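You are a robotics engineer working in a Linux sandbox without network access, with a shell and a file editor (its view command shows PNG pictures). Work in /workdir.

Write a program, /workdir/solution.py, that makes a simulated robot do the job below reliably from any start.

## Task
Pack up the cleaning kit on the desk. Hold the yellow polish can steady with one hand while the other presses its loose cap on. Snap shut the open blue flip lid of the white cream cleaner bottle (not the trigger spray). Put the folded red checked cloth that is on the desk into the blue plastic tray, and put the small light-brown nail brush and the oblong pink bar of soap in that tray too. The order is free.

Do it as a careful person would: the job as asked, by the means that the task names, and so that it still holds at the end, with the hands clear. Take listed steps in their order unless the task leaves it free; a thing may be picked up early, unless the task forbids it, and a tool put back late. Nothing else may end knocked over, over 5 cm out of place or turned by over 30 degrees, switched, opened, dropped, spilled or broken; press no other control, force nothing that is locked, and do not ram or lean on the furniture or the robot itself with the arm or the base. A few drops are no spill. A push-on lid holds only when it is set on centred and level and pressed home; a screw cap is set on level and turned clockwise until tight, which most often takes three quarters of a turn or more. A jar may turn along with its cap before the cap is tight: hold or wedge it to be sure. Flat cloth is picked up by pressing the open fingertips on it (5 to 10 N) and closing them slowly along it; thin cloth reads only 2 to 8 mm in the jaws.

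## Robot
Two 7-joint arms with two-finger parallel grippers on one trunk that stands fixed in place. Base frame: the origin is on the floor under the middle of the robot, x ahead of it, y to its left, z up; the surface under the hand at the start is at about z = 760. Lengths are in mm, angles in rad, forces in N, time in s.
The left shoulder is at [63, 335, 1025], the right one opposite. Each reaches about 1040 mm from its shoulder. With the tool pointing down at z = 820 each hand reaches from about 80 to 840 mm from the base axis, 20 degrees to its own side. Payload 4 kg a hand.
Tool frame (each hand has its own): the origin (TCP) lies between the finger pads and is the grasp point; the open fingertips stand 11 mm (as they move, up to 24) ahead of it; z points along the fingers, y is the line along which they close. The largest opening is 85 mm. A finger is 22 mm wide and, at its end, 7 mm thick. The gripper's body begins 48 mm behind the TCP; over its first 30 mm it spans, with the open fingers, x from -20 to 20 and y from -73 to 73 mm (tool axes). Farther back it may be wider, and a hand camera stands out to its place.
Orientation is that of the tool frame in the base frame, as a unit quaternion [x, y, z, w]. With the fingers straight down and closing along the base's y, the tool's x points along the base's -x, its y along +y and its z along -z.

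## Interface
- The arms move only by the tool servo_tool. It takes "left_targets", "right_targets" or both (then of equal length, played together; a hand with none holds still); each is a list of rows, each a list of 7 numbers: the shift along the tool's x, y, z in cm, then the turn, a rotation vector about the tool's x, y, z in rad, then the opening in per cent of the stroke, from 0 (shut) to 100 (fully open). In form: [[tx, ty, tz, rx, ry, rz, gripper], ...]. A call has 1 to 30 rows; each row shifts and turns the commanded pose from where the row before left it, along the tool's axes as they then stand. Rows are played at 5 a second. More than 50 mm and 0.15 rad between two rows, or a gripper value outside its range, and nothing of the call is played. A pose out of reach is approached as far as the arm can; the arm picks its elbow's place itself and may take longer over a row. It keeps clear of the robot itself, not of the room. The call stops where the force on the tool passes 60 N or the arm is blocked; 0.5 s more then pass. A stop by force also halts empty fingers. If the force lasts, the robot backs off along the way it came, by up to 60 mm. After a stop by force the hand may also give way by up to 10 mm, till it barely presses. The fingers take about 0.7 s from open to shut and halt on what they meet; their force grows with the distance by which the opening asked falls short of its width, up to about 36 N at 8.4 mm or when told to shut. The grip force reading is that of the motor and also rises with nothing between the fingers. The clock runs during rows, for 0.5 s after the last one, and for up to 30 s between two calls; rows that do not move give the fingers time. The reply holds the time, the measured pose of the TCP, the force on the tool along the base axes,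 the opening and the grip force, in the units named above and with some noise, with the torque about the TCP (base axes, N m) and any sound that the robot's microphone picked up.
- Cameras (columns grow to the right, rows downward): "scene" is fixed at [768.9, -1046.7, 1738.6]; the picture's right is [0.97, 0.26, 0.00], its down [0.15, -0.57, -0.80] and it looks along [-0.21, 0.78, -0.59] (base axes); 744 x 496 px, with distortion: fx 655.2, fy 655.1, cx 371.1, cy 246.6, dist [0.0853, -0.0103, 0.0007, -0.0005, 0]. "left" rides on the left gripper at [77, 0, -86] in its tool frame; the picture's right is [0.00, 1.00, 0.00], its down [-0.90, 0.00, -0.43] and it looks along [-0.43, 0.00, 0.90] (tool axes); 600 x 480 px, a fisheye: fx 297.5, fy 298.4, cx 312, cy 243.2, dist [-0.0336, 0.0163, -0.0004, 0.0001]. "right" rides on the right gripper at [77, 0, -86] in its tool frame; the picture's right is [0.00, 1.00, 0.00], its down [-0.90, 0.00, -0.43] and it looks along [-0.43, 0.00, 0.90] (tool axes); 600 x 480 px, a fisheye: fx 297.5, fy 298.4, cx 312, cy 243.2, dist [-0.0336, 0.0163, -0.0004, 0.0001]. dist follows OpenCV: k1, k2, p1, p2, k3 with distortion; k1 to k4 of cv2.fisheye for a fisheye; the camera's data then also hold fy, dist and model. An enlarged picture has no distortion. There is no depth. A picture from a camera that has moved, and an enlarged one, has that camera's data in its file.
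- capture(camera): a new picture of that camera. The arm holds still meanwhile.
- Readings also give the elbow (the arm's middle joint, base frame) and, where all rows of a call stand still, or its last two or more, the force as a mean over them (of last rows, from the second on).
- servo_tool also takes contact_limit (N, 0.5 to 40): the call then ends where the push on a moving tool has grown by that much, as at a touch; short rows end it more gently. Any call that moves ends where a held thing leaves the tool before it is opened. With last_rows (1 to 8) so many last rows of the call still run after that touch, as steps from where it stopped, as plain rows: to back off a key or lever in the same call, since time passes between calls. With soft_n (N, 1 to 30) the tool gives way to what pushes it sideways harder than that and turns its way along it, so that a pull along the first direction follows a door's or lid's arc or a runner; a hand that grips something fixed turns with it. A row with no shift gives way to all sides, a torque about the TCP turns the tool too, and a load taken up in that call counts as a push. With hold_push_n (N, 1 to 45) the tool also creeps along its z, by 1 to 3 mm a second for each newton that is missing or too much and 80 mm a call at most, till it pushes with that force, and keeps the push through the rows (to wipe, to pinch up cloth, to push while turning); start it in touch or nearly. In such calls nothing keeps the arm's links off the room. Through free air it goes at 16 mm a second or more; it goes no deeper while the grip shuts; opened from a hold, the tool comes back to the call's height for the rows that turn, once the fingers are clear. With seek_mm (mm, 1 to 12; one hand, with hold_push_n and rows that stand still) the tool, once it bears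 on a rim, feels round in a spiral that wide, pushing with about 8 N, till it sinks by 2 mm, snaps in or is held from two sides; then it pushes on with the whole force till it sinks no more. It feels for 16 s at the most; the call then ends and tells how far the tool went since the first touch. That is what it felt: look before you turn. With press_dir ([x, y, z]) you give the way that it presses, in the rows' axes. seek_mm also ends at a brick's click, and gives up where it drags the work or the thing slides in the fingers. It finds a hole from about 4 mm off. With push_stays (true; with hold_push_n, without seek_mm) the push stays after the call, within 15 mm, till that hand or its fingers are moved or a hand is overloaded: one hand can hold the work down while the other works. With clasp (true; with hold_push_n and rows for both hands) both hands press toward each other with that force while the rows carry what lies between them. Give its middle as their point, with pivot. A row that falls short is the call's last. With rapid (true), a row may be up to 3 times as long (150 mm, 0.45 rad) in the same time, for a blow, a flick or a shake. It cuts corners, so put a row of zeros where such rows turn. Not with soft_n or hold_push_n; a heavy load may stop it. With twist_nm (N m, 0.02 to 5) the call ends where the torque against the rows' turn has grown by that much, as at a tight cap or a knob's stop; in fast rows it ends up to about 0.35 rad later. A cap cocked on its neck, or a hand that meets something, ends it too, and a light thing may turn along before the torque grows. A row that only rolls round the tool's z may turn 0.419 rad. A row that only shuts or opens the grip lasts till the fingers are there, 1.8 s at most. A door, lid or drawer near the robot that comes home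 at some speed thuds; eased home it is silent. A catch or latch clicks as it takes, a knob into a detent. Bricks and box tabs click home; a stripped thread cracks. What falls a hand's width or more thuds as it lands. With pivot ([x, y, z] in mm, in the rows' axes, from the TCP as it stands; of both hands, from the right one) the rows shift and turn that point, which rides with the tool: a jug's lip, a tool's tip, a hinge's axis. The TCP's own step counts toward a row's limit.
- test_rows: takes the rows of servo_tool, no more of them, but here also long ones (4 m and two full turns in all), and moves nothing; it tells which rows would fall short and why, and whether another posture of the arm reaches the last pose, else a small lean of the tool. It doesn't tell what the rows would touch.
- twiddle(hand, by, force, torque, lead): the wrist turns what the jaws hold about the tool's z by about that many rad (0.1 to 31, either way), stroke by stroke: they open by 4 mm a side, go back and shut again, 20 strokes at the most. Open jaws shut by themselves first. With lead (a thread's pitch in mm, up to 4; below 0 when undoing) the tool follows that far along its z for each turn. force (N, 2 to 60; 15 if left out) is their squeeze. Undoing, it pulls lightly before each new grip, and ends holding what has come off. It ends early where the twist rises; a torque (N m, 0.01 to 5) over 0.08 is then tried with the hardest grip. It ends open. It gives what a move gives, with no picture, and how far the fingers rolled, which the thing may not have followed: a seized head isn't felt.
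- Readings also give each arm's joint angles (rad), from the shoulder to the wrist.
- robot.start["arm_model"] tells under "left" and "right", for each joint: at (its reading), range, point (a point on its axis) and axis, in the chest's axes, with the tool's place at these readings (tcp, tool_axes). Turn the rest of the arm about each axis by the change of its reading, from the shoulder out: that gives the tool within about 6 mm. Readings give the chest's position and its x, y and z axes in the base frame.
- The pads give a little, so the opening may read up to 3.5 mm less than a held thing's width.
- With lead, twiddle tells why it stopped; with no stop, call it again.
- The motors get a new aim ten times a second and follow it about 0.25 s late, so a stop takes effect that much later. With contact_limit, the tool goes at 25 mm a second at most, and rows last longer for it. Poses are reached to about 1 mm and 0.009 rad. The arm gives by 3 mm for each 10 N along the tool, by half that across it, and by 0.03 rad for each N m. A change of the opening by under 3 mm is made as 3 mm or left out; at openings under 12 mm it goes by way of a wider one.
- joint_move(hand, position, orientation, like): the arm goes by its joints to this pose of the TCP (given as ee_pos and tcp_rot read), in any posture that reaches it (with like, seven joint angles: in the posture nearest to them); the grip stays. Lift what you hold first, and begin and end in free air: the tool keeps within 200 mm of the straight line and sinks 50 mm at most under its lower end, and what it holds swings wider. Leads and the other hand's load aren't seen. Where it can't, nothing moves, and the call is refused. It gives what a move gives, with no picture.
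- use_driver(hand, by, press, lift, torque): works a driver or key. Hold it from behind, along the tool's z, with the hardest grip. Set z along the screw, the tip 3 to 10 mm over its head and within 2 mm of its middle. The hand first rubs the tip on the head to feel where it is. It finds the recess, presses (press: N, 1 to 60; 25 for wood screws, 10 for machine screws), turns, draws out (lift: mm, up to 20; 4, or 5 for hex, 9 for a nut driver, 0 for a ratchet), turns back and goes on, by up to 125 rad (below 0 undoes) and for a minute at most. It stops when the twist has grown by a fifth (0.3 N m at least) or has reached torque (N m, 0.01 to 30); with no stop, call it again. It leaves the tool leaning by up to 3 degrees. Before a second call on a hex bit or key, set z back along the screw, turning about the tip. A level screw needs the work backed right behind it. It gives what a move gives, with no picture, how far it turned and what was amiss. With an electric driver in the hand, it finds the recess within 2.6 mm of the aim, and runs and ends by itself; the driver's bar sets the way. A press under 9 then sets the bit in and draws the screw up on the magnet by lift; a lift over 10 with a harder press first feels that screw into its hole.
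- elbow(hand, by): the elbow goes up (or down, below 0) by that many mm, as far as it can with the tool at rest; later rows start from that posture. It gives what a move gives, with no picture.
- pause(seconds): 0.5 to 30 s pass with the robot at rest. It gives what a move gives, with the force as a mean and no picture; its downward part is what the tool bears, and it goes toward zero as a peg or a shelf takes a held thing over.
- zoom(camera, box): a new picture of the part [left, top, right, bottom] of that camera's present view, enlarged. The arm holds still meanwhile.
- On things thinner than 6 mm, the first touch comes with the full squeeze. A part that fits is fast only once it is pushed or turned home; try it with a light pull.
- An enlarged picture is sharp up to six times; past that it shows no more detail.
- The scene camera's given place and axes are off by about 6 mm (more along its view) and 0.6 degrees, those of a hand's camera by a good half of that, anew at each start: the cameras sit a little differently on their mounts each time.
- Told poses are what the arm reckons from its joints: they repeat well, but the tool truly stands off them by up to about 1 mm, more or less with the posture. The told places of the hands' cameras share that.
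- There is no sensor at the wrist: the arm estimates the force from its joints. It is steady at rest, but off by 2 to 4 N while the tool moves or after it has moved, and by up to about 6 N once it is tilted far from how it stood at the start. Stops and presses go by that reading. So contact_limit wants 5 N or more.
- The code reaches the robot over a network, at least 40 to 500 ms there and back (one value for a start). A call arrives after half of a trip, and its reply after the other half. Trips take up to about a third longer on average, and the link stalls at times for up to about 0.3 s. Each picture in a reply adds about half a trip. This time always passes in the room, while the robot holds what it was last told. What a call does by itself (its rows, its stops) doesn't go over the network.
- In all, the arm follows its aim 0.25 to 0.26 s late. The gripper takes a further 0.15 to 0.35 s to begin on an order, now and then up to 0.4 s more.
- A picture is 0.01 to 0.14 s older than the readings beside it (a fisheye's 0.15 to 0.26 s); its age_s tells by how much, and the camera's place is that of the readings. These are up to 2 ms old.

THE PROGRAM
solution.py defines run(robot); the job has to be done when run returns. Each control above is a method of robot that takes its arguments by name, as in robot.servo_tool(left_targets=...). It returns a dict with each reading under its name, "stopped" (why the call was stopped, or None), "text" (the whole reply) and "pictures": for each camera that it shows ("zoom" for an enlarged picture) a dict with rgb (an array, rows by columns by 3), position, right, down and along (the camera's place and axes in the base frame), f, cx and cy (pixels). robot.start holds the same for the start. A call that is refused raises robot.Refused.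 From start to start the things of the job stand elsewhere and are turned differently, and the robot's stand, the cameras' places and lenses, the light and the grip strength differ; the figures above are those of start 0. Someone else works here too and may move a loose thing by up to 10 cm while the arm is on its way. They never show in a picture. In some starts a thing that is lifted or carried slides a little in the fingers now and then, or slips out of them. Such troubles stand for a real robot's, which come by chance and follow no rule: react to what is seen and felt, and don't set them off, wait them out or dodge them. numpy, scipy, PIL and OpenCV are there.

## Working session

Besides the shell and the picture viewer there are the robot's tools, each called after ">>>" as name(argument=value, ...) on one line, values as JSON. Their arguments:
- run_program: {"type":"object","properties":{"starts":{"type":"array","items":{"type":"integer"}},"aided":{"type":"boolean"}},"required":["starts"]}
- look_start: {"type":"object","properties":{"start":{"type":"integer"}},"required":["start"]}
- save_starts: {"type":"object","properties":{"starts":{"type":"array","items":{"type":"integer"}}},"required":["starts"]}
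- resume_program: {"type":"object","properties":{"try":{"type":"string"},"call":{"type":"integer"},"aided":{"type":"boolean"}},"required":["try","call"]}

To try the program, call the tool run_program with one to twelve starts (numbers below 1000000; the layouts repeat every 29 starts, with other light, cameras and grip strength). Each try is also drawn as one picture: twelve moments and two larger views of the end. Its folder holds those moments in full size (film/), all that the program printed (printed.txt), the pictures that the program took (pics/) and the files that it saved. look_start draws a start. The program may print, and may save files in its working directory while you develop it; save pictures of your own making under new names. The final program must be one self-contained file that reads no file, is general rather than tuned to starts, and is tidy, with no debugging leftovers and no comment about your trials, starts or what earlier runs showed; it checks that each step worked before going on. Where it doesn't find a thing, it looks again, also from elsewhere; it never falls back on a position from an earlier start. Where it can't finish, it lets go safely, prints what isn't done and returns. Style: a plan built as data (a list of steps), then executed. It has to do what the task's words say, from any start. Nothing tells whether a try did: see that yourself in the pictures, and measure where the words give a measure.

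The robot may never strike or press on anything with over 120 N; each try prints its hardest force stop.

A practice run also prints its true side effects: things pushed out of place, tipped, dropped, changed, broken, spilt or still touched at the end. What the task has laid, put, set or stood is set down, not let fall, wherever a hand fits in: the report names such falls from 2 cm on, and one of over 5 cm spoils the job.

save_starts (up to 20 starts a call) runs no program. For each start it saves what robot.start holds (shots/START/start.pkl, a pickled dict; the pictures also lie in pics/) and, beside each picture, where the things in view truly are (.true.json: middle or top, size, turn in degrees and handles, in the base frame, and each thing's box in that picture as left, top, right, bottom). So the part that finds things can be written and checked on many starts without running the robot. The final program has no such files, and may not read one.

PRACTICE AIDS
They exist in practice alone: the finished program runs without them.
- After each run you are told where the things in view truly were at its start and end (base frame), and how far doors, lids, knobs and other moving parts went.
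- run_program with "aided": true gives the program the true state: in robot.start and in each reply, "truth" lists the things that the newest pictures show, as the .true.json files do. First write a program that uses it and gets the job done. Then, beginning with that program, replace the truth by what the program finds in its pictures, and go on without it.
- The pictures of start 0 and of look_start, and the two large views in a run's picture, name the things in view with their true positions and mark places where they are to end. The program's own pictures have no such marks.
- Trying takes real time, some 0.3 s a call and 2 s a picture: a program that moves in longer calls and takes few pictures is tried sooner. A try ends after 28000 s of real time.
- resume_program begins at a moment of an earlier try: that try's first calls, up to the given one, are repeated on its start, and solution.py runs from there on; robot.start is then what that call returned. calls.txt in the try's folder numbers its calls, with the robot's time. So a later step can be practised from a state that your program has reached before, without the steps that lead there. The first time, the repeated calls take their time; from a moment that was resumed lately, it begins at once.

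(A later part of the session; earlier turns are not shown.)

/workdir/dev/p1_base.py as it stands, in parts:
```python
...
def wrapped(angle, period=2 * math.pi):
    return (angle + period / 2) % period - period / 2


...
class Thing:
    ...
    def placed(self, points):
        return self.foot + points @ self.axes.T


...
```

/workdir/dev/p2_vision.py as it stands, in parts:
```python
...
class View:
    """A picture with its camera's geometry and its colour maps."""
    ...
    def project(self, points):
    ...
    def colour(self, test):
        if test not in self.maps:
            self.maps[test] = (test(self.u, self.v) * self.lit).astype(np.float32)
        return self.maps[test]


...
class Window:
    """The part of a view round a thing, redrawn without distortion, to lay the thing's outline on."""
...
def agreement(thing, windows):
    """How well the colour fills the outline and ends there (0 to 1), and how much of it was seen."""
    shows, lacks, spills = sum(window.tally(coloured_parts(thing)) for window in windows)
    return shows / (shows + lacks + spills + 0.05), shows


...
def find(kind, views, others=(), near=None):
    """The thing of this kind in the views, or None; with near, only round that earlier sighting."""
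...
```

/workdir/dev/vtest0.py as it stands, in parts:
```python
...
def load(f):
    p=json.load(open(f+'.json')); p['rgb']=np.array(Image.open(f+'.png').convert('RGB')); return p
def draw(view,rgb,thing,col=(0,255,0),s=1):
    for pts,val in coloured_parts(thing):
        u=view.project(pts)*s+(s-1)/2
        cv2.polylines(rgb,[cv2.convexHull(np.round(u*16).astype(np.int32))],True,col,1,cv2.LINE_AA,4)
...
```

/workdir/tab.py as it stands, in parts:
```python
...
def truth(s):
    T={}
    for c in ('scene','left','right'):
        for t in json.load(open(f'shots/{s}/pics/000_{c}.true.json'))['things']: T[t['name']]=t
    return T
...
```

```bash
cd /workdir && cat dev/p2_vision.py && cat dev/vtest0.py && cat dev/lib0.py && cat tab.py
```

```text
# --------------------------------------------------------------------------- pictures

def between(x, low, high, soft):
    """1 well inside the range and 0 well outside it."""
    return np.clip(np.minimum(x - low, high - x) / soft + 0.5, 0, 1)


# Colours are log(R/G) and log(B/G), less those of the desk in the same camera.
def pink(u, v):
    return between(u, 0.09, 0.42, 0.05) * between(v - 0.35 * u, 0.105, 0.3, 0.03)


def red(u, v):
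    return between(u, 0.02, 1.2, 0.04) * between(v - 0.14 * u, 0.055, 0.175, 0.03)


def wood(u, v):
    return between(u + 0.2 * v, 0.04, 0.22, 0.03) * between(v, -0.55, -0.11, 0.06)


def yellow(u, v):
    return between(u + 0.1 * v, -0.45, 0.07, 0.04) * between(v, -9, -0.45, 0.2)


def light_blue(u, v):
    return between(u, -1.0, -0.24, 0.08) * between(v + 0.55 * u, 0.0, 0.265, 0.04)


def dark_blue(u, v):
    return between(u, -2.5, -0.3, 0.1) * between(v + 0.4 * u, 0.335, 1.5, 0.05)


def white(u, v):
    return between(u, -0.17, -0.035, 0.03) * between(v, 0.05, 0.25, 0.04)


def desk_brown(u, v):
    return between(u, -0.045, 0.06, 0.02) * between(v, -0.12, 0.06, 0.02)


COLOURS = {"tray": light_blue, "cloth": red, "soap": pink, "brush": wood, "can": yellow, "cap": yellow,
           "bottle": dark_blue}
TALL = ("can", "cap", "bottle")         # things that may hide others


class View:
    """A picture with its camera's geometry and its colour maps."""

    def __init__(self, picture, tint=None, balls=None):
        self.origin = np.array(picture["position"], float)
        self.axes = Rotation.from_matrix([picture["right"], picture["down"], picture["along"]]).as_matrix()
        self.focal = np.array([picture["f"], picture.get("fy", picture["f"])])
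        self.centre = np.array([picture["cx"], picture["cy"]])
        self.fisheye = picture.get("model") == "fisheye"
        self.dist = np.array(picture.get("dist", np.zeros(5)), float)
        rgb = cv2.GaussianBlur(np.asarray(picture["rgb"], np.float32), (0, 0), 0.8) + 4
        self.light = rgb.mean(axis=2)
        self.u, self.v = np.log(rgb[..., 0] / rgb[..., 1]), np.log(rgb[..., 2] / rgb[..., 1])
        self.tint = self.desk_tint() if tint is None else tint
        self.u -= self.tint[0]
        self.v -= self.tint[1]
        self.lit = np.clip((self.light - 16) / 10, 0, 1)
        self.open = self.lit * self.free_of(balls)
        self.maps = {}

    def project(self, points):
        q = (points - self.origin) @ self.axes.T
        k = self.dist
        if self.fisheye:
            r = np.hypot(q[..., :1], q[..., 1:2]) + 1e-9
            t = np.arctan2(r, q[..., 2:])
            flat = q[..., :2] / r * t * np.polyval([k[3], k[2], k[1], k[0], 1], t * t)
        else:
            flat = q[..., :2] / np.maximum(q[..., 2:], 1e-3)
            r2 = np.minimum((flat ** 2).sum(axis=-1, keepdims=True), 3)
            flat = flat * np.polyval([k[4], k[1], k[0], 1], r2)
        return flat * self.focal + self.centre

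    def rays(self, pixels):
        flat = (pixels - self.centre) / self.focal
        k = self.dist
        r = t = np.linalg.norm(flat, axis=-1, keepdims=True) + 1e-9
        for _ in range(6):
            t = r / np.polyval([k[3], k[2], k[1], k[0], 1] if self.fisheye else [k[4], k[1], k[0], 1], t * t)
        t = t if self.fisheye else np.arctan(t)
        return np.concatenate([flat / r * np.sin(t), np.cos(t)], axis=-1) @ self.axes

    def sample(self, image, points):
        """The image where a two-dimensional array of points shows; 0 beyond its edges."""
        return cv2.remap(image.astype(np.float32), self.project(points).astype(np.float32), None, cv2.INTER_LINEAR)

    def desk_tint(self):
        spots = level(DESK, (400, 900), (-600, 400), 10)
        u, v, light = (self.sample(image, spots) for image in (self.u, self.v, self.light))
        colours = np.column_stack([u.ravel(), v.ravel()])[((light > 45) & (u > 0) & (v < 0)).ravel()]
        tint = np.median(colours, axis=0)
        return colours[np.linalg.norm(colours - tint, axis=1) < 0.05].mean(axis=0)

    def free_of(self, balls):
        """1 where the picture is not covered by the balls (x, y, z, radius) that stand for the robot."""
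        height, width = self.light.shape
        if balls is None:
            return np.ones((height, width), np.float32)
        rays = self.rays(np.dstack(np.meshgrid(np.arange(1.5, width, 4), np.arange(1.5, height, 4))))
        offset = balls[:, :3] - self.origin
        far = np.linalg.norm(offset, axis=1)
        ahead = (far > balls[:, 3] + 25) & (offset @ self.axes[2] > 0)
        edge = np.sqrt(1 - ((balls[ahead, 3] + 1.5) / far[ahead]) ** 2)
        covered = (rays @ unit(offset[ahead]).T > edge).any(axis=-1)
        return cv2.resize(1 - covered.astype(np.float32), (width, height))

    def colour(self, test):
        if test not in self.maps:
            self.maps[test] = (test(self.u, self.v) * self.lit).astype(np.float32)
        return self.maps[test]


def level(z, xs, ys, step):
    """A level grid of points; its rows run along x."""
    x, y = np.meshgrid(np.arange(*xs, step), np.arange(*ys, step), indexing="ij")
    return np.dstack([x, y, np.full(x.shape, z)]).astype(float)


class Window:
    """The part of a view round a thing, redrawn without distortion, to lay the thing's outline on."""
    PIXELS = 200

    def __init__(self, view, thing, others, slack):
        points = np.vstack([part for part, _ in coloured_parts(thing)])
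        middle = points.mean(axis=0)
        self.origin, self.far = view.origin, np.linalg.norm(middle - view.origin)
        along = unit(unit(points - view.origin).mean(axis=0))
        across = unit(np.cross(view.axes[1], along))
        self.axes = np.array([across, np.cross(along, across), along])
        q = (points - view.origin) @ self.axes.T
        half = min(np.abs(q[:, :2] / np.maximum(q[:, 2:], 1)).max() + slack / self.far, 1.5)
        self.focal = self.PIXELS / 2 / half
        ticks = (np.arange(self.PIXELS) - self.PIXELS / 2) / self.focal
        spots = view.origin + np.dstack([*np.meshgrid(ticks, ticks), np.ones((self.PIXELS,) * 2)]) @ self.axes
        free = 1 - self.cover([other.placed(SHAPES[other.kind]) for other in others if other.kind in TALL])
        self.shows = view.sample(view.colour(COLOURS[thing.kind]), spots) * free
        lacks = view.sample(view.open, spots) * free * (1 - self.shows)
        pale = view.sample(view.colour(white), spots)
        self.lacks = np.dstack([lacks, lacks * (1 - pale)])
        self.worth = np.dstack([self.shows, 0.5 * self.shows + 0.1 * lacks * pale]) - self.lacks

    def paint(self, parts):
        image = np.zeros((self.PIXELS, self.PIXELS, 2), np.float32)
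        for points, paint in parts:
            q = (points - self.origin) @ self.axes.T
            if q[:, 2].min() > 5:
                pixels = np.clip(q[:, :2] / q[:, 2:] * self.focal + self.PIXELS / 2, -2000, 2000)
                cv2.fillConvexPoly(image, cv2.convexHull(np.round(pixels * 16).astype(np.int32)), paint, shift=4)
        return image

    def cover(self, solids):
        return self.paint([(points, PLAIN) for points in solids])[..., 0]

    def match(self, parts):
        """Area (mm2) of the outline that shows the colour, less the area that plainly does not."""
        return float(np.vdot(self.paint(parts), self.worth)) * (self.far / self.focal) ** 2

    def tally(self, parts):
        """Shares of the outline's area: in colour, plainly not, and in colour just outside it."""
        image, whole = self.paint(parts), self.cover([points for points, _ in parts])
        inside = image.sum(axis=2)
        rim = cv2.distanceTransform((whole == 0).astype(np.uint8), cv2.DIST_L2, 3) < 12 * self.focal / self.far
        sums = [np.vdot(inside, self.shows), np.vdot(image, self.lacks), np.vdot(rim - whole, self.shows)]
        return np.array(sums) / max(inside.sum(), 1)


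# --------------------------------------------------------------------------- finding things

FREEDOMS = {"tray": "xyw", "soap": "xyw", "brush": "xyw", "can": "xy", "cap": "xy", "bottle": "xywl"}
LEVERS = {"tray": 130, "soap": 35, "brush": 35, "cap": 28, "bottle": 25}
PROBES = {"tray": ring(180, 180, 90, 40)[::5], "soap": ring(30, 30, 15, 18)[::8], "brush": ring(20, 20, 10, 26)[::8],
          "cap": ring(30, 30, 15, 30)[::8], "bottle": ring(20, 20, 10, 200)[::8],
          "can": np.vstack([ring(36, 36, 18, z)[::10] for z in (15, 85, 150)])}
AGREEMENT = {"tray": 0.55, "soap": 0.62, "brush": 0.5, "can": 0.45, "cap": 0.6, "bottle": 0.55}


def nudged(thing, freedom, mm):
    """The thing shifted (x, y, z), turned (w), tipped (a, b) or with its lid swung (l)."""
    if freedom in "xyz":
        return replace(thing, foot=thing.foot + mm * np.eye(3)["xyz".index(freedom)])
    angle = mm / LEVERS[thing.kind]
    if freedom == "w":
        return replace(thing, yaw=thing.yaw + angle)
    if freedom == "l":
        return replace(thing, lid=float(np.clip(thing.lid + angle, 0, rad(150))))
    return replace(thing, lean=thing.lean + angle * np.eye(2)["ab".index(freedom)])


def match(thing, windows):
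    parts = coloured_parts(thing)
    return sum(window.match(parts) for window in windows)


def fitted(thing, windows, freedoms, steps):
    """The pose near this one whose outline fits the windows best."""
    moves = [((f, sign),) for f in freedoms for sign in (1, -1)]
    moves += [((f, s), (g, t)) for f, g in itertools.combinations(freedoms, 2) for s in (1, -1) for t in (1, -1)]
    best = match(thing, windows)
    for step in steps:
        for _ in range(25):
            for move in moves:
                trial = thing
                for freedom, sign in move:
                    trial = nudged(trial, freedom, sign * step)
                score = match(trial, windows)
                if score > best:
                    thing, best = trial, score
                    moves.insert(0, moves.pop(moves.index(move)))
                    break
            else:
                break
    return thing


def agreement(thing, windows):
    """How well the colour fills the outline and ends there (0 to 1), and how much of it was seen."""
    shows, lacks, spills = sum(window.tally(coloured_parts(thing)) for window in windows)
    return shows / (shows + lacks + spills + 0.05), shows


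def likely_places(kind, views, xs, ys, z):
    """Where on the desk the views show the kind's colour, the likeliest first."""
    spots = level(z, xs, ys, 8)
    shows, seen = np.zeros(spots.shape[:2]), np.full(spots.shape[:2], 0.3 * len(PROBES[kind]))
    for view in views:
        colour = view.colour(COLOURS[kind])
        for probe in PROBES[kind]:
            shows += view.sample(colour, spots + probe)
            seen += view.sample(np.maximum(view.open, colour), spots + probe)
    score = ndimage.gaussian_filter(shows / seen, 1.0)
    peaks = (score == ndimage.maximum_filter(score, 7)) & (score > max(0.1, 0.45 * score.max()))
    return spots[peaks][np.argsort(-score[peaks])[:4]]


def find(kind, views, others=(), near=None):
    """The thing of this kind in the views, or None; with near, only round that earlier sighting."""
    xs, ys = ((250, 1080), (-620, 600)) if near is None else [(c - 150, c + 150) for c in near.foot[:2]]
    if kind == "cloth":
        return find_cloth(views, xs, ys)
    yaws = {"bottle": np.arange(0, 360, 30), "can": [0], "cap": [0]}.get(kind, np.arange(0, 180, 15))
    lids = (0, 40, 80, 120) if kind == "bottle" else (0,)
    best, bar = None, AGREEMENT[kind]
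    for foot in likely_places(kind, views, xs, ys, DESK):
        windows = [Window(view, Thing(kind, foot), others, 45) for view in views]
        starts = [Thing(kind, foot, rad(yaw), rad(lid)) for yaw in yaws for lid in lids]
        if kind == "bottle":
            starts = [replace(t, foot=foot - t.axes @ [12 * math.sin(t.lid), 0, 0]) for t in starts]
        starts.sort(key=lambda t: -match(t, windows))
        rough = [fitted(t, windows, FREEDOMS[kind], (10, 4)) for t in starts[:5 if kind == "bottle" else 1]]
        thing = max(rough, key=lambda t: match(t, windows))
        windows = [Window(view, thing, others, 20) for view in views]
        thing = fitted(thing, windows, FREEDOMS[kind], (2, 0.7))
        quality, seen = agreement(thing, windows)
        if quality > bar and seen > 0.2:
            best, bar = thing, quality
    return best


def find_cloth(views, xs, ys):
    """The largest patch of red and white checks."""
    step = 4
    spots = level(DESK + 12, xs, ys, step)
    shows = sum(view.sample(view.colour(red), spots) for view in views)
    seen = sum(view.sample(np.maximum(view.open, view.colour(red)), spots) for view in views)
    mask = (ndimage.gaussian_filter(shows / (seen + 0.1), 1.2) > 0.4).astype(np.uint8)
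    mask = cv2.morphologyEx(mask, cv2.MORPH_CLOSE, np.ones((3, 3)))
    mask = cv2.morphologyEx(mask, cv2.MORPH_OPEN, np.ones((4, 4)))
    contours = cv2.findContours(mask, cv2.RETR_EXTERNAL, cv2.CHAIN_APPROX_NONE)[0]
    patch = max(contours, key=cv2.contourArea, default=None)
    if patch is None or cv2.contourArea(patch) * step ** 2 < 95 ** 2:
        return None
    outline = spots[patch[:, 0, 1], patch[:, 0, 0]]
    middle, _, angle = cv2.minAreaRect(outline[:, :2].astype(np.float32))
    return Thing("cloth", np.array([*middle, DESK]), rad(angle), outline=outline)
import sys,time,pickle; sys.path.insert(0,'.')
exec(open('dev/p1_base.py').read()+open('dev/p2_vision.py').read())
from PIL import Image
import json
def load(f):
    p=json.load(open(f+'.json')); p['rgb']=np.array(Image.open(f+'.png').convert('RGB')); return p
def draw(view,rgb,thing,col=(0,255,0),s=1):
    for pts,val in coloured_parts(thing):
        u=view.project(pts)*s+(s-1)/2
        cv2.polylines(rgb,[cv2.convexHull(np.round(u*16).astype(np.int32))],True,col,1,cv2.LINE_AA,4)
if __name__=='__main__':
    T=dict(can=Thing('can',np.array([682,-107,760.])),cap=Thing('cap',np.array([750,-190,760.])),bottle=Thing('bottle',np.array([570,-350,760.]),rad(90),rad(80)),
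      soap=Thing('soap',np.array([743,220,760.]),rad(-20)),brush=Thing('brush',np.array([795,96,760.]),rad(132)),tray=Thing('tray',np.array([443,-113,760.]),rad(22)))
    import glob
    L=sorted(glob.glob('runs/005_start0/pics/*left.png')); L3=sorted(glob.glob('runs/003_start0/pics/*left.png')); L4=sorted(glob.glob('runs/004_start0/pics/*left.png'))
    ims=[]
    for f,ks,cam in (('runs/002_start0/pics/002_zoom',['bottle'],'scene'),('runs/002_start0/pics/011_zoom',['bottle'],'right'),('runs/002_start0/pics/003_zoom',['cap'],'scene'),(L4[1][:-4],['can'],'left'),
                 (L[1][:-4],['soap'],'left'),(L[3][:-4],['brush'],'left'),(L3[1][:-4],['tray'],'left'),(L3[-1][:-4],['tray'],'left')):
        tint=View(load('runs/002_start0/pics/000_'+cam)).tint
        p=load(f); v=View(p,tint); k=ks[0]
        w=[Window(v,T[k],(),25)]; t=fitted(T[k],w,FREEDOMS[k],(4,2,.7,.3))
        print(k,np.round(t.foot-T[k].foot,1),np.degrees([t.yaw-T[k].yaw,t.lid]).round(1),np.round(agreement(t,w),2),w[0].tally(coloured_parts(t)).round(2),tint.round(3),View(p).tint.round(3) if v.fisheye else '')
        u=v.project(np.vstack([q for q,_ in coloured_parts(t)])); c=(u.max(0)+u.min(0))/2; h=(u.max(0)-u.min(0)).max()*.6; s=380/(2*h)
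        im=cv2.resize(p['rgb'],None,fx=s,fy=s,interpolation=cv2.INTER_CUBIC); draw(v,im,t,s=s)
        ims.append(cv2.getRectSubPix(im,(380,380),tuple(float(x) for x in c*s)))
    cv2.imwrite('view/a.png',np.vstack([np.hstack(ims[:4]),np.hstack(ims[4:])])[...,::-1])
import numpy as np, cv2, pickle, math
from scipy.spatial.transform import Rotation as Rot
def unit(v):
    v=np.asarray(v,float); return v/np.linalg.norm(v)
def frame(azim,tilt,roll=0.0):
    """tool leaning outward by tilt toward azim; roll 0 has the camera on the outer/upper side"""
    a,t=math.radians(azim),math.radians(tilt)
    z=np.array([math.sin(t)*math.cos(a),math.sin(t)*math.sin(a),-math.cos(t)])
    x=np.array([math.cos(t)*math.cos(a),math.cos(t)*math.sin(a),math.sin(t)])
    R=np.column_stack([x,np.cross(z,x),z])
    return R@Rot.from_rotvec([0,0,math.radians(roll)]).as_matrix()
class Cam:
    def __init__(s,p):
        s.rgb=p.get('rgb'); s.o=np.array(p['position'],float)
        R=np.array([p['right'],p['down'],p['along']],float); u,_,v=np.linalg.svd(R); s.R=u@v
        s.f=np.array([p['f'],p.get('fy',p['f'])]); s.c=np.array([p['cx'],p['cy']])
        s.model=p.get('model'); s.dist=np.array(p.get('dist',[0]*5),float)
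    def px(s,P):
        P=np.asarray(P,float); q=(P-s.o)@s.R.T
        if s.model=='fisheye':
            r=np.hypot(q[...,0],q[...,1])+1e-9; t=np.arctan2(r,q[...,2]); k=s.dist; t2=t*t
            d=t*(1+t2*(k[0]+t2*(k[1]+t2*(k[2]+t2*k[3])))); n=q[...,:2]*(d/r)[...,None]
        else:
            n=q[...,:2]/np.maximum(q[...,2:],1e-3)
            if s.model=='radial':
                k1,k2,p1,p2,k3=s.dist; x,y=n[...,0],n[...,1]; r2=np.minimum(x*x+y*y,3); g=1+r2*(k1+r2*(k2+r2*k3))
                n=np.stack([x*g+2*p1*x*y+p2*(r2+2*x*x),y*g+p1*(r2+2*y*y)+2*p2*x*y],-1)
        return n*s.f+s.c
    def ray(s,uv):
        uv=np.asarray(uv,float); n=(uv-s.c)/s.f
        if s.model=='fisheye':
            d=np.hypot(n[...,0],n[...,1])+1e-9; t=d.copy(); k=s.dist
            for _ in range(8):
                t2=t*t; t=d/(1+t2*(k[0]+t2*(k[1]+t2*(k[2]+t2*k[3]))))
            q=np.concatenate([n*(np.sin(t)/d)[...,None],np.cos(t)[...,None]],-1)
        else:
            if s.model=='radial':
                n=cv2.undistortPoints(n.reshape(-1,1,2),np.eye(3),s.dist).reshape(n.shape)
            q=np.concatenate([n,np.ones_like(n[...,:1])],-1); q/=np.linalg.norm(q,axis=-1,keepdims=True)
        return q@s.R
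    def on(s,uv,z):
        d=s.ray(uv); return s.o+d*((z-s.o[2])/d[...,2])[...,None]
class Dev:
    def __init__(s,robot):
        s.r=robot; s.last=dict(robot.start); s.n=0; s.grip={'left':100,'right':100}; s.store={t['name']:t for t in robot.start.get('truth') or []}; s.J=True
    def pose(s,h):
        return np.array(s.last[h+'_ee_pos'],float),Rot.from_quat(s.last[h+'_tcp_rot']).as_matrix()
    def take(s,r,tag='',show=True):
        s.last.update(r)
        for t in r.get('truth') or []: s.store[t['name']]=t
        if show:
            h=tag.split()[0]
            extra={k:v for k,v in r.items() if k not in('pictures','text','truth','clock') and not k.startswith(('left','right','chest')) and v is not None and not k.startswith('stopped in')}; extra={k:str(v)[:70] for k,v in extra.items()}
            print(tag,'| t',r['clock'],'p',r[h+'_ee_pos'],'F',r[h+'_force'],'w',r[h+'_width'],r[h+'_finger_force'],('J',np.round(r[h+'_joint angles'],2).tolist()) if s.J else '',extra)
        return r
    def rows(s,h,p,R=None,grip=None,step=40,astep=.13):
        p0,R0=s.pose(h); R=R0 if R is None else R
        if grip is not None: s.grip[h]=grip
        d=np.asarray(p,float)-p0; w=Rot.from_matrix(R0.T@R).as_rotvec()
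        n=int(max(1,math.ceil(np.linalg.norm(d)/step),math.ceil(np.linalg.norm(w)/astep)))
        out=[]
        for i in range(n):
            Ri=R0@Rot.from_rotvec(w*i/n).as_matrix()
            out.append([*map(float,Ri.T@d/n/10),*map(float,w/n),float(s.grip[h])])
        return out
    def move(s,h,p,R=None,grip=None,step=40,astep=.13,**kw):
        rows=s.rows(h,p,R,grip,step,astep)
        for i in range(0,len(rows),30):
            r=s.take(s.r.servo_tool(**{h+'_targets':rows[i:i+30]},**kw),f'{h} move {np.round(p,1)}')
            if r['stopped']: break
        return r
    def still(s,h,n=1,grip=None,**kw):
        if grip is not None: s.grip[h]=grip
        return s.take(s.r.servo_tool(**{h+'_targets':[[0,0,0,0,0,0,float(s.grip[h])]]*n},**kw),f'{h} still')
    def jmove(s,h,p,R,like=None):
        kw={} if like is None else {'like':[float(x) for x in like]}
        return s.take(s.r.joint_move(hand=h,position=[float(x) for x in p],orientation=[float(x) for x in Rot.from_matrix(R).as_quat()],**kw),f'{h} jmove {np.round(p,1)}')
    def cap(s,c):
        r=s.take(s.r.capture(camera=c),'cap',False); return Cam(r['pictures'][c])
    def zoom(s,c,cam,P,half):
        u=cam.px(P); H,W=cam.rgb.shape[:2]; hw=half*W/H
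        box=[int(max(0,u[0]-hw)),int(max(0,u[1]-half)),int(min(W,u[0]+hw)),int(min(H,u[1]+half))]
        r=s.take(s.r.zoom(camera=c,box=box),'zoom',False); z=r['pictures']['zoom']
        print('zoom',c,box,{k:(v if k!='rgb' else v.shape) for k,v in z.items()})
        return Cam(z)
    def truth(s,name):
        for t in s.last.get('truth',[]) or []:
            s.store[t['name']]=t
        return s.store.get(name)
import json,pickle,sys,glob,os
def truth(s):
    T={}
    for c in ('scene','left','right'):
        for t in json.load(open(f'shots/{s}/pics/000_{c}.true.json'))['things']: T[t['name']]=t
    return T
if __name__=='__main__':
  for s in sorted(int(x) for x in os.listdir('shots')):
    T=truth(s); d=pickle.load(open(f'shots/{s}/start.pkl','rb'))
    print(s,'L',d['left_ee_pos'],d['left_tcp_rot'],'R',d['right_ee_pos'],d['right_tcp_rot'],'chest',d['chest position'], 'cam',d['pictures']['scene']['position'],d['pictures']['scene']['f'],d['pictures']['left']['f'],d['pictures']['left']['rgb'].shape, d['pictures']['scene']['rgb'].shape)
    for n,t in sorted(T.items()):
        print('    ',n,{k:v for k,v in t.items() if k not in('name','box','own_corners','corners','moves','tilt')})
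```

```bash
cd /workdir && ls runs runs/007_start1 runs/007_start1/pics && cat dev/e6.py && cat mont.py && python3 mont.py view/a.png 3 560 runs/007_start1/pics/*{left,right,scene}.png | tail -1; ls runs/007_start1/pics/*.png
```

```text
runs:
002_start0
003_start0
004_start0
005_start0
006_start0
007_start1
007_start10
007_start12
007_start13
007_start2
007_start3
007_start4
007_start5
007_start6
007_start8

runs/007_start1:
calls.txt
film
film.png
pics
printed.txt
solution.py
survey.pkl

runs/007_start1/pics:
000_left.json
000_left.png
000_right.json
000_right.png
000_scene.json
000_scene.png
005_left.json
005_left.png
006_right.json
006_right.png
007_scene.json
007_scene.png
def run(robot):
    D=Dev(robot); out={'start':robot.start}
    D.jmove('right',[590,-210,1130],frame(5,28),like=[0.2,0.4,0,1.3,0,1.0,0])
    D.jmove('left',[600,220,1130],frame(-5,28),like=[0.2,0.4,0,1.3,0,1.0,0])
    for c in('left','right','scene'): out[c]=robot.capture(camera=c); D.take(out[c],'c',False)
    out['truth']=D.store
    pickle.dump(out,open('survey.pkl','wb'))
import sys
from PIL import Image
def mont(files,out,cols=3,w=600):
    ims=[Image.open(f).convert('RGB') for f in files]
    ims=[i.resize((w,int(i.height*w/i.width)),Image.LANCZOS) for i in ims]
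    h=max(i.height for i in ims); rows=(len(ims)+cols-1)//cols
    W=Image.new('RGB',(w*cols,h*rows))
    for k,i in enumerate(ims): W.paste(i,((k%cols)*w,(k//cols)*h))
    W.save(out)
if __name__=='__main__':
    mont(sys.argv[4:],sys.argv[1],int(sys.argv[2]),int(sys.argv[3]))
runs/007_start1/pics/000_left.png
runs/007_start1/pics/000_right.png
runs/007_start1/pics/000_scene.png
runs/007_start1/pics/005_left.png
runs/007_start1/pics/006_right.png
runs/007_start1/pics/007_scene.png
```

```bash
cd /workdir && cat > dev/vtest1.py <<'EOF'
import sys,time,pickle; sys.path.insert(0,'.')
exec(open('dev/vtest0.py').read().split("if __name__")[0])
NAMES=dict(can='furniture polish can',cap='lid',bottle='cream cleaner',cloth='checked cloth',tray='blue plastic tray',brush='nail brush',soap='bar of soap')
def pics(d):
    return [d[c]['pictures'][c] for c in('left','right','scene')]
if __name__=='__main__':
  for s in [int(a) for a in sys.argv[1:]] or [1,2,3,4,5,6,8,10,12,13]:
    d=pickle.load(open(f'runs/007_start{s}/survey.pkl','rb')); T=d['truth']
    t0=time.process_time()
    V=[View(p) for p in pics(d)]
    found=[]; line=f'{s}:'
    for k in('bottle','can','cap','tray','cloth','soap','brush'):
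        t=find(k,V,found)
        if t is None: line+=f' {k} NONE'; continue
        found.append(t); tr=T[NAMES[k]]
        c=np.array(tr.get('middle') or tr.get('top')); e=t.foot[:2]-c[:2]
        dy=wrapped(np.degrees(t.yaw)-tr['turn']-(90 if k in('tray','bottle') else 0),360 if k=='bottle' else 90 if k=='cloth' else 180)
        line+=f' {k} {e.round(0).astype(int)}'+(f'{dy:.0f}' if k not in('can','cap') else '')+(f' lid{np.degrees(t.lid):.0f}' if k=='bottle' else '')
        if k!='cloth': line+=' q%.2f'%agreement(t,[Window(v,t,found[:-1],20) for v in V])[0]
    print(line,'t%.1f'%(time.process_time()-t0))
    ims=[]
    for v,p in zip(V,pics(d)):
        im=p['rgb'].copy()
        for t in found:
            if t.kind=='cloth': cv2.polylines(im,[np.round(v.project(t.outline)).astype(np.int32)],True,(0,255,0),1)
            else: draw(v,im,t)
        ims.append(cv2.resize(im,(im.shape[1]*480//im.shape[0],480)))
    cv2.imwrite(f'view/s{s}.png',np.hstack(ims)[...,::-1])
EOF
python3 -c "
import pickle
d=pickle.load(open('/workdir/runs/007_start1/survey.pkl','rb'))
print(d['truth']['blue plastic tray']); print(d['truth'].keys()); print(d['start']['arm_model']); print({k:v for k,v in d['left'].items() if k not in ('pictures','truth','text')})"
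```

```text
{'name': 'blue plastic tray', 'centre': [577.0, -97.0, 790.0], 'size': [255.0, 303.0, 60.0], 'yaw': -97.0, 'tilt': 0, 'foot_top_z': [760.0, 820.0]}
dict_keys(['furniture polish can', 'cream cleaner flip lid', 'checked cloth', 'blue plastic tray', 'nail brush', 'bar of soap', 'cream cleaner', 'lid', 'spray bottle trigger'])
{'left': {'at': [0.53756, 0.11641, -0.07156, 1.25297, 0.0082, 1.77203, 2.53422], 'range': [[-3.05433, 3.05433], [-2.19911, 2.19911], [-3.05433, 3.05433], [0.03491, 2.53073], [-3.05433, 3.05433], [-2.04204, 2.04204], [-3.05433, 3.05433]], 'point': [[60.0, 330.0, -128.4], [62.8, 334.6, 0.0], [87.0, 327.6, 209.0], [104.4, 309.8, 418.0], [268.4, 188.1, 459.8], [353.6, 128.8, 481.0], [353.5, 128.6, 313.5]], 'axis': [[0.0, 0.0, -1.0], [0.5121, 0.8589, 0.0], [0.0998, -0.0595, 0.9932], [0.5718, 0.8204, -0.0083], [0.8047, -0.5589, 0.2003], [0.5705, 0.8213, -0.0003], [0.0001, -0.0004, -1.0]], 'slides': [False, False, False, False, False, False, False], 'tcp': [353.5, 128.5, 171.5], 'tool_axes': [[-1.0, -0.0002, -0.0001], [-0.0002, 1.0, -0.0004], [0.0001, -0.0004, -1.0]]}, 'right': {'at': [0.51714, 0.04992, -0.03142, 1.35333, 0.00175, 1.73748, 2.59356], 'range': [[-3.05433, 3.05433], [-2.19911, 2.19911], [-3.05433, 3.05433], [0.03491, 2.53073], [-3.05433, 3.05433], [-2.04204, 2.04204], [-3.05433, 3.05433]], 'point': [[60.0, -330.0, -128.4], [62.7, -334.7, 0.0], [74.9, -335.0, 210.1], [80.8, -324.4, 420.2], [252.8, -211.8, 455.0], [341.9, -157.2, 472.6], [341.9, -157.0, 305.2]], 'axis': [[0.0, 0.0, 1.0], [-0.4945, 0.8692, 0.0], [-0.0434, -0.0247, -0.9988], [-0.5216, 0.8532, 0.0016], [-0.8414, -0.514, -0.1666], [-0.5213, 0.8534, -0.0002], [-0.0008, -0.0003, 1.0]], 'slides': [False, False, False, False, False, False, False], 'tcp': [342.0, -157.0, 163.1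], 'tool_axes': [[-1.0, -0.0003, -0.0008], [-0.0003, 1.0, 0.0003], [0.0008, 0.0003, -1.0]]}}
{'stopped': None, 'taken': ''}
```

```bash
cd /workdir && sed -i "s/np.array(tr.get('middle') or tr.get('top'))/np.array(tr['centre'])/; s/tr\['turn'\]/tr['yaw']/" dev/vtest1.py && python3 dev/vtest1.py
```

```text
Traceback (most recent call last):
  File "/workdir/dev/vtest1.py", line 17, in <module>
    dy=wrapped(np.degrees(t.yaw)-tr['yaw']-(90 if k in('tray','bottle') else 0),360 if k=='bottle' else 90 if k=='cloth' else 180)
                                 ~~^^^^^^^
KeyError: 'yaw'
```

```bash
cd /workdir && sed -i "s/tr\['yaw'\]/tr.get('yaw',0)/" dev/vtest1.py && python3 dev/vtest1.py
```

```text
1: bottle [-2 11]-82 lid18 q0.72 can [  -2 -206] q0.54 cap NONE tray NONE cloth [5 4]4 soap [3 3]2 q0.73 brush [2 0]1 q0.63 t1.9
2: bottle [1 2]-5 lid75 q0.57 can [ -18 -111] q0.61 cap NONE tray [2 2]0 q0.80 cloth [10  5]0 soap NONE brush [0 0]-0 q0.81 t2.5
3: bottle NONE can [-80 -78] q0.49 cap NONE tray [4 4]0 q0.61 cloth [6 5]0 soap NONE brush [2 2]-0 q0.68 t2.0
4: bottle NONE can [ -43 -255] q0.47 cap NONE tray [4 5]1 q0.62 cloth [24  5]-5 soap [2 1]-1 q0.73 brush [5 0]0 q0.73 t1.9
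5: bottle [-1  7]-53 lid66 q0.65 can [ -72 -298] q0.52 cap NONE tray [2 2]0 q0.80 cloth [8 9]0 soap [2 7]5 q0.70 brush [4 6]1 q0.83 t2.2
6: bottle [2 7]-2 lid60 q0.72 can [ 111 -302] q0.52 cap NONE tray [3 4]0 q0.73 cloth [10 17]0 soap [1 4]1 q0.80 brush [1 4]-3 q0.79 t2.2
8: bottle [ 1 16]-17 lid3 q0.56 can [20 86] q0.64 cap NONE tray [3 0]-0 q0.71 cloth [10  5]5 soap [7 2]-0 q0.68 brush [7 1]-1 q0.76 t1.9
10: bottle [5 6]-104 lid0 q0.57 can [-102  -48] q0.48 cap NONE tray NONE cloth [10  3]4 soap [3 3]3 q0.74 brush [6 4]-0 q0.67 t1.5
12: bottle NONE can [  42 -333] q0.54 cap NONE tray [3 0]-1 q0.75 cloth [8 5]0 soap [ 3 -1]-1 q0.81 brush [ 3 -2]2 q0.70 t2.4
13: bottle NONE can [  53 -364] q0.50 cap NONE tray [5 6]-1 q0.57 cloth [ 8 11]0 soap [2 5]4 q0.69 brush [4 6]-0 q0.78 t2.1
```

```bash
cd /workdir && python3 mont.py view/a.png 1 1900 view/s1.png view/s3.png
```

```text
(no output)
```

View /workdir/view/a.png

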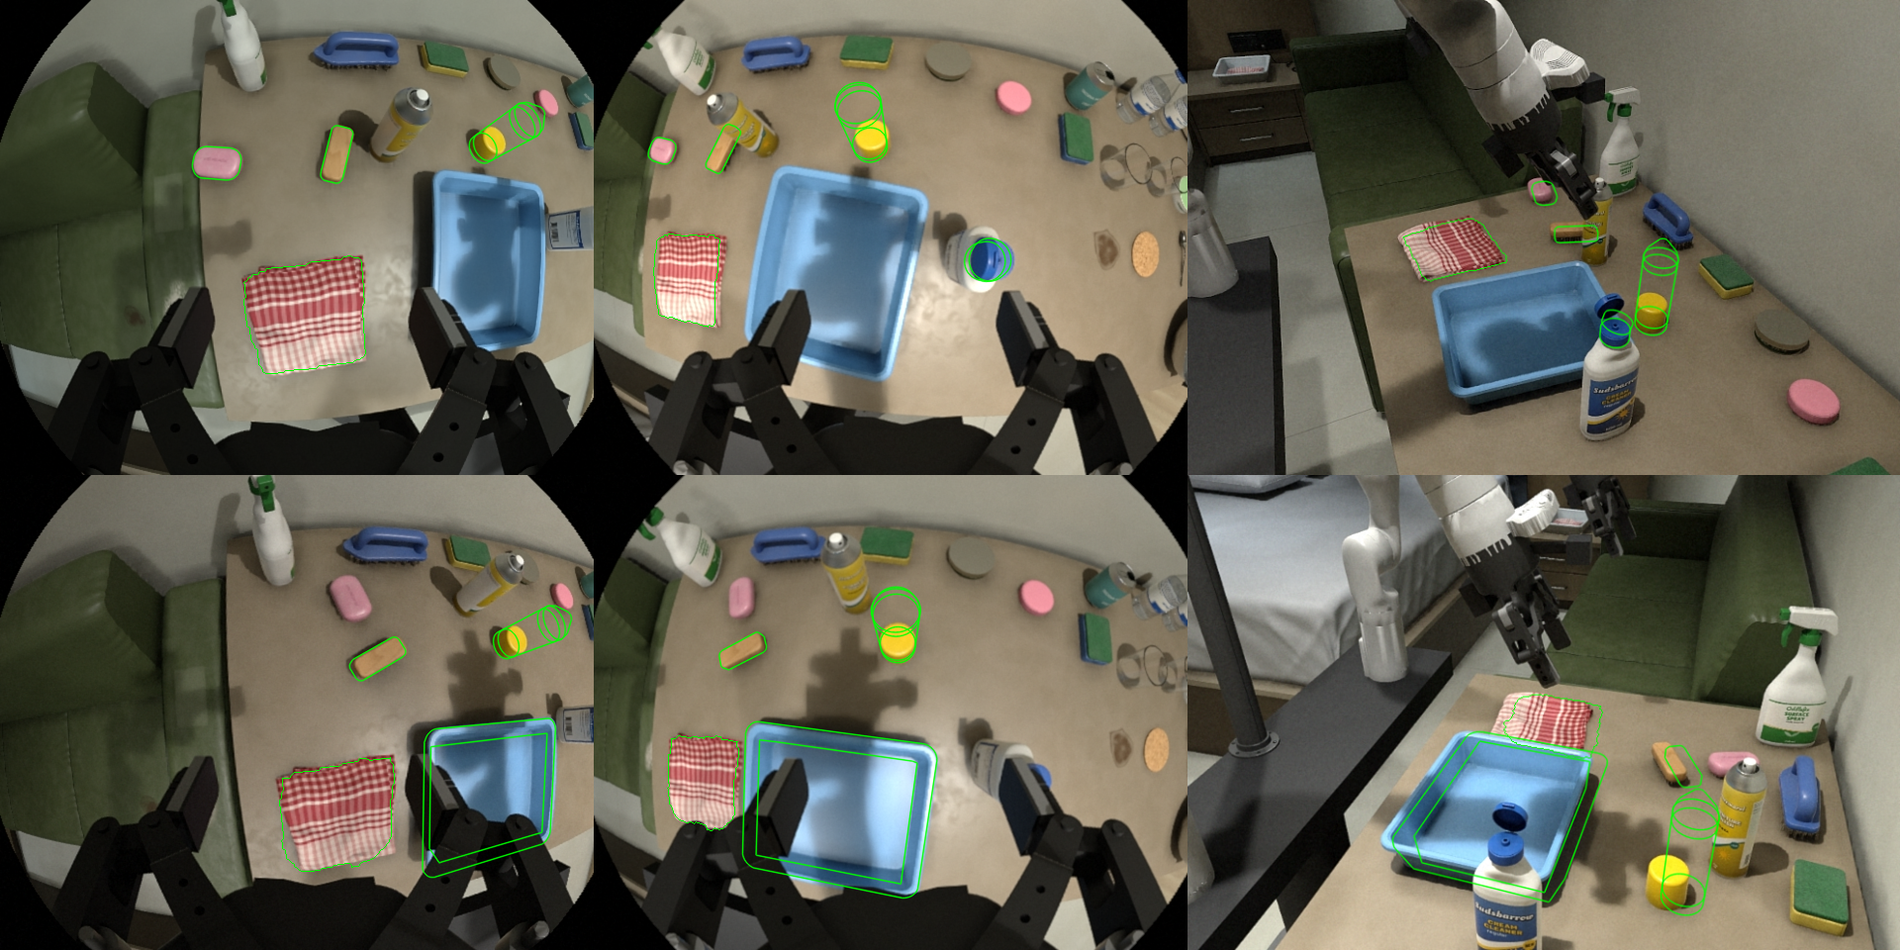

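```bash
cd /workdir && cat > dev/vt2.py <<'EOF'
import sys; sys.argv=sys.argv[:1]
exec(open('dev/vtest1.py').read().split("if __name__=='__main__':\n  for")[0])
rows=[]
for s in (1,3,4,10,13):
    d=pickle.load(open(f'runs/007_start{s}/survey.pkl','rb')); T=d['truth']; row=[]
    for p in pics(d):
        v=View(p); c=np.array(T['furniture polish can']['centre'])
        pts=Thing('can',np.array([c[0],c[1],760.])).placed(SHAPES['can']); u=v.project(pts); m=(u.max(0)+u.min(0))/2; h=int((u.max(0)-u.min(0)).max()*1.15)
        a=cv2.getRectSubPix(p['rgb'],(h,h),tuple(map(float,m))); 
        mp=np.dstack([v.colour(yellow),v.colour(white),v.colour(desk_brown)*.5])*255
        b=cv2.getRectSubPix(mp.astype(np.uint8),(h,h),tuple(map(float,m)))
        row+= [cv2.resize(x,(240,240),interpolation=cv2.INTER_CUBIC) for x in(a,b)]
    rows.append(np.hstack(row))
cv2.imwrite('view/a.png',np.vstack(rows)[...,::-1])
EOF
python3 dev/vt2.py; python3 - <<'EOF'
import sys; sys.path.insert(0,'/workdir')
import os; os.chdir('/workdir')
from tab import truth
for s in range(0,20,2):
    T=truth(s); print(s,{k:v for k,v in T['cream cleaner flip lid'].items() if k not in('name','box','own_corners','corners')})
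EOF
```

```text
0 {'centre': [570.0, -330.0, 987.0], 'handles': [[570.0, -337.0, 1008.0]], 'moves': 'turns', 'axis': [-1.0, 0.0, 0.0], 'pivot': [570.0, -330.0, 967.0], 'now': 80.0, 'shut_open': [0.0, 150.0]}
2 {'centre': [570.0, -230.0, 987.0], 'handles': [[570.0, -237.0, 1008.0]], 'moves': 'turns', 'axis': [-1.0, 0.0, 0.0], 'pivot': [570.0, -230.0, 967.0], 'now': 80.0, 'shut_open': [0.0, 150.0]}
4 {'centre': [570.0, -280.0, 987.0], 'handles': [[570.0, -287.0, 1008.0]], 'moves': 'turns', 'axis': [-1.0, 0.0, 0.0], 'pivot': [570.0, -280.0, 967.0], 'now': 80.0, 'shut_open': [0.0, 150.0]}
6 {'centre': [620.0, -280.0, 987.0], 'handles': [[620.0, -287.0, 1008.0]], 'moves': 'turns', 'axis': [-1.0, 0.0, 0.0], 'pivot': [620.0, -280.0, 967.0], 'now': 80.0, 'shut_open': [0.0, 150.0]}
8 {'centre': [570.0, -280.0, 987.0], 'handles': [[570.0, -287.0, 1008.0]], 'moves': 'turns', 'axis': [-1.0, 0.0, 0.0], 'pivot': [570.0, -280.0, 967.0], 'now': 80.0, 'shut_open': [0.0, 150.0]}
10 {'centre': [620.0, -330.0, 987.0], 'handles': [[620.0, -337.0, 1008.0]], 'moves': 'turns', 'axis': [-1.0, 0.0, 0.0], 'pivot': [620.0, -330.0, 967.0], 'now': 80.0, 'shut_open': [0.0, 150.0]}
12 {'centre': [570.0, -230.0, 987.0], 'handles': [[570.0, -237.0, 1008.0]], 'moves': 'turns', 'axis': [-1.0, 0.0, 0.0], 'pivot': [570.0, -230.0, 967.0], 'now': 80.0, 'shut_open': [0.0, 150.0]}
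14 {'centre': [620.0, -280.0, 987.0], 'handles': [[620.0, -287.0, 1008.0]], 'moves': 'turns', 'axis': [-1.0, 0.0, 0.0], 'pivot': [620.0, -280.0, 967.0], 'now': 80.0, 'shut_open': [0.0, 150.0]}
16 {'centre': [570.0, -280.0, 987.0], 'handles': [[570.0, -287.0, 1008.0]], 'moves': 'turns', 'axis': [-1.0, 0.0, 0.0], 'pivot': [570.0, -280.0, 967.0], 'now': 80.0, 'shut_open': [0.0, 150.0]}
18 {'centre': [620.0, -330.0, 987.0], 'handles': [[620.0, -337.0, 1008.0]], 'moves': 'turns', 'axis': [-1.0, 0.0, 0.0], 'pivot': [620.0, -330.0, 967.0], 'now': 80.0, 'shut_open': [0.0, 150.0]}
```

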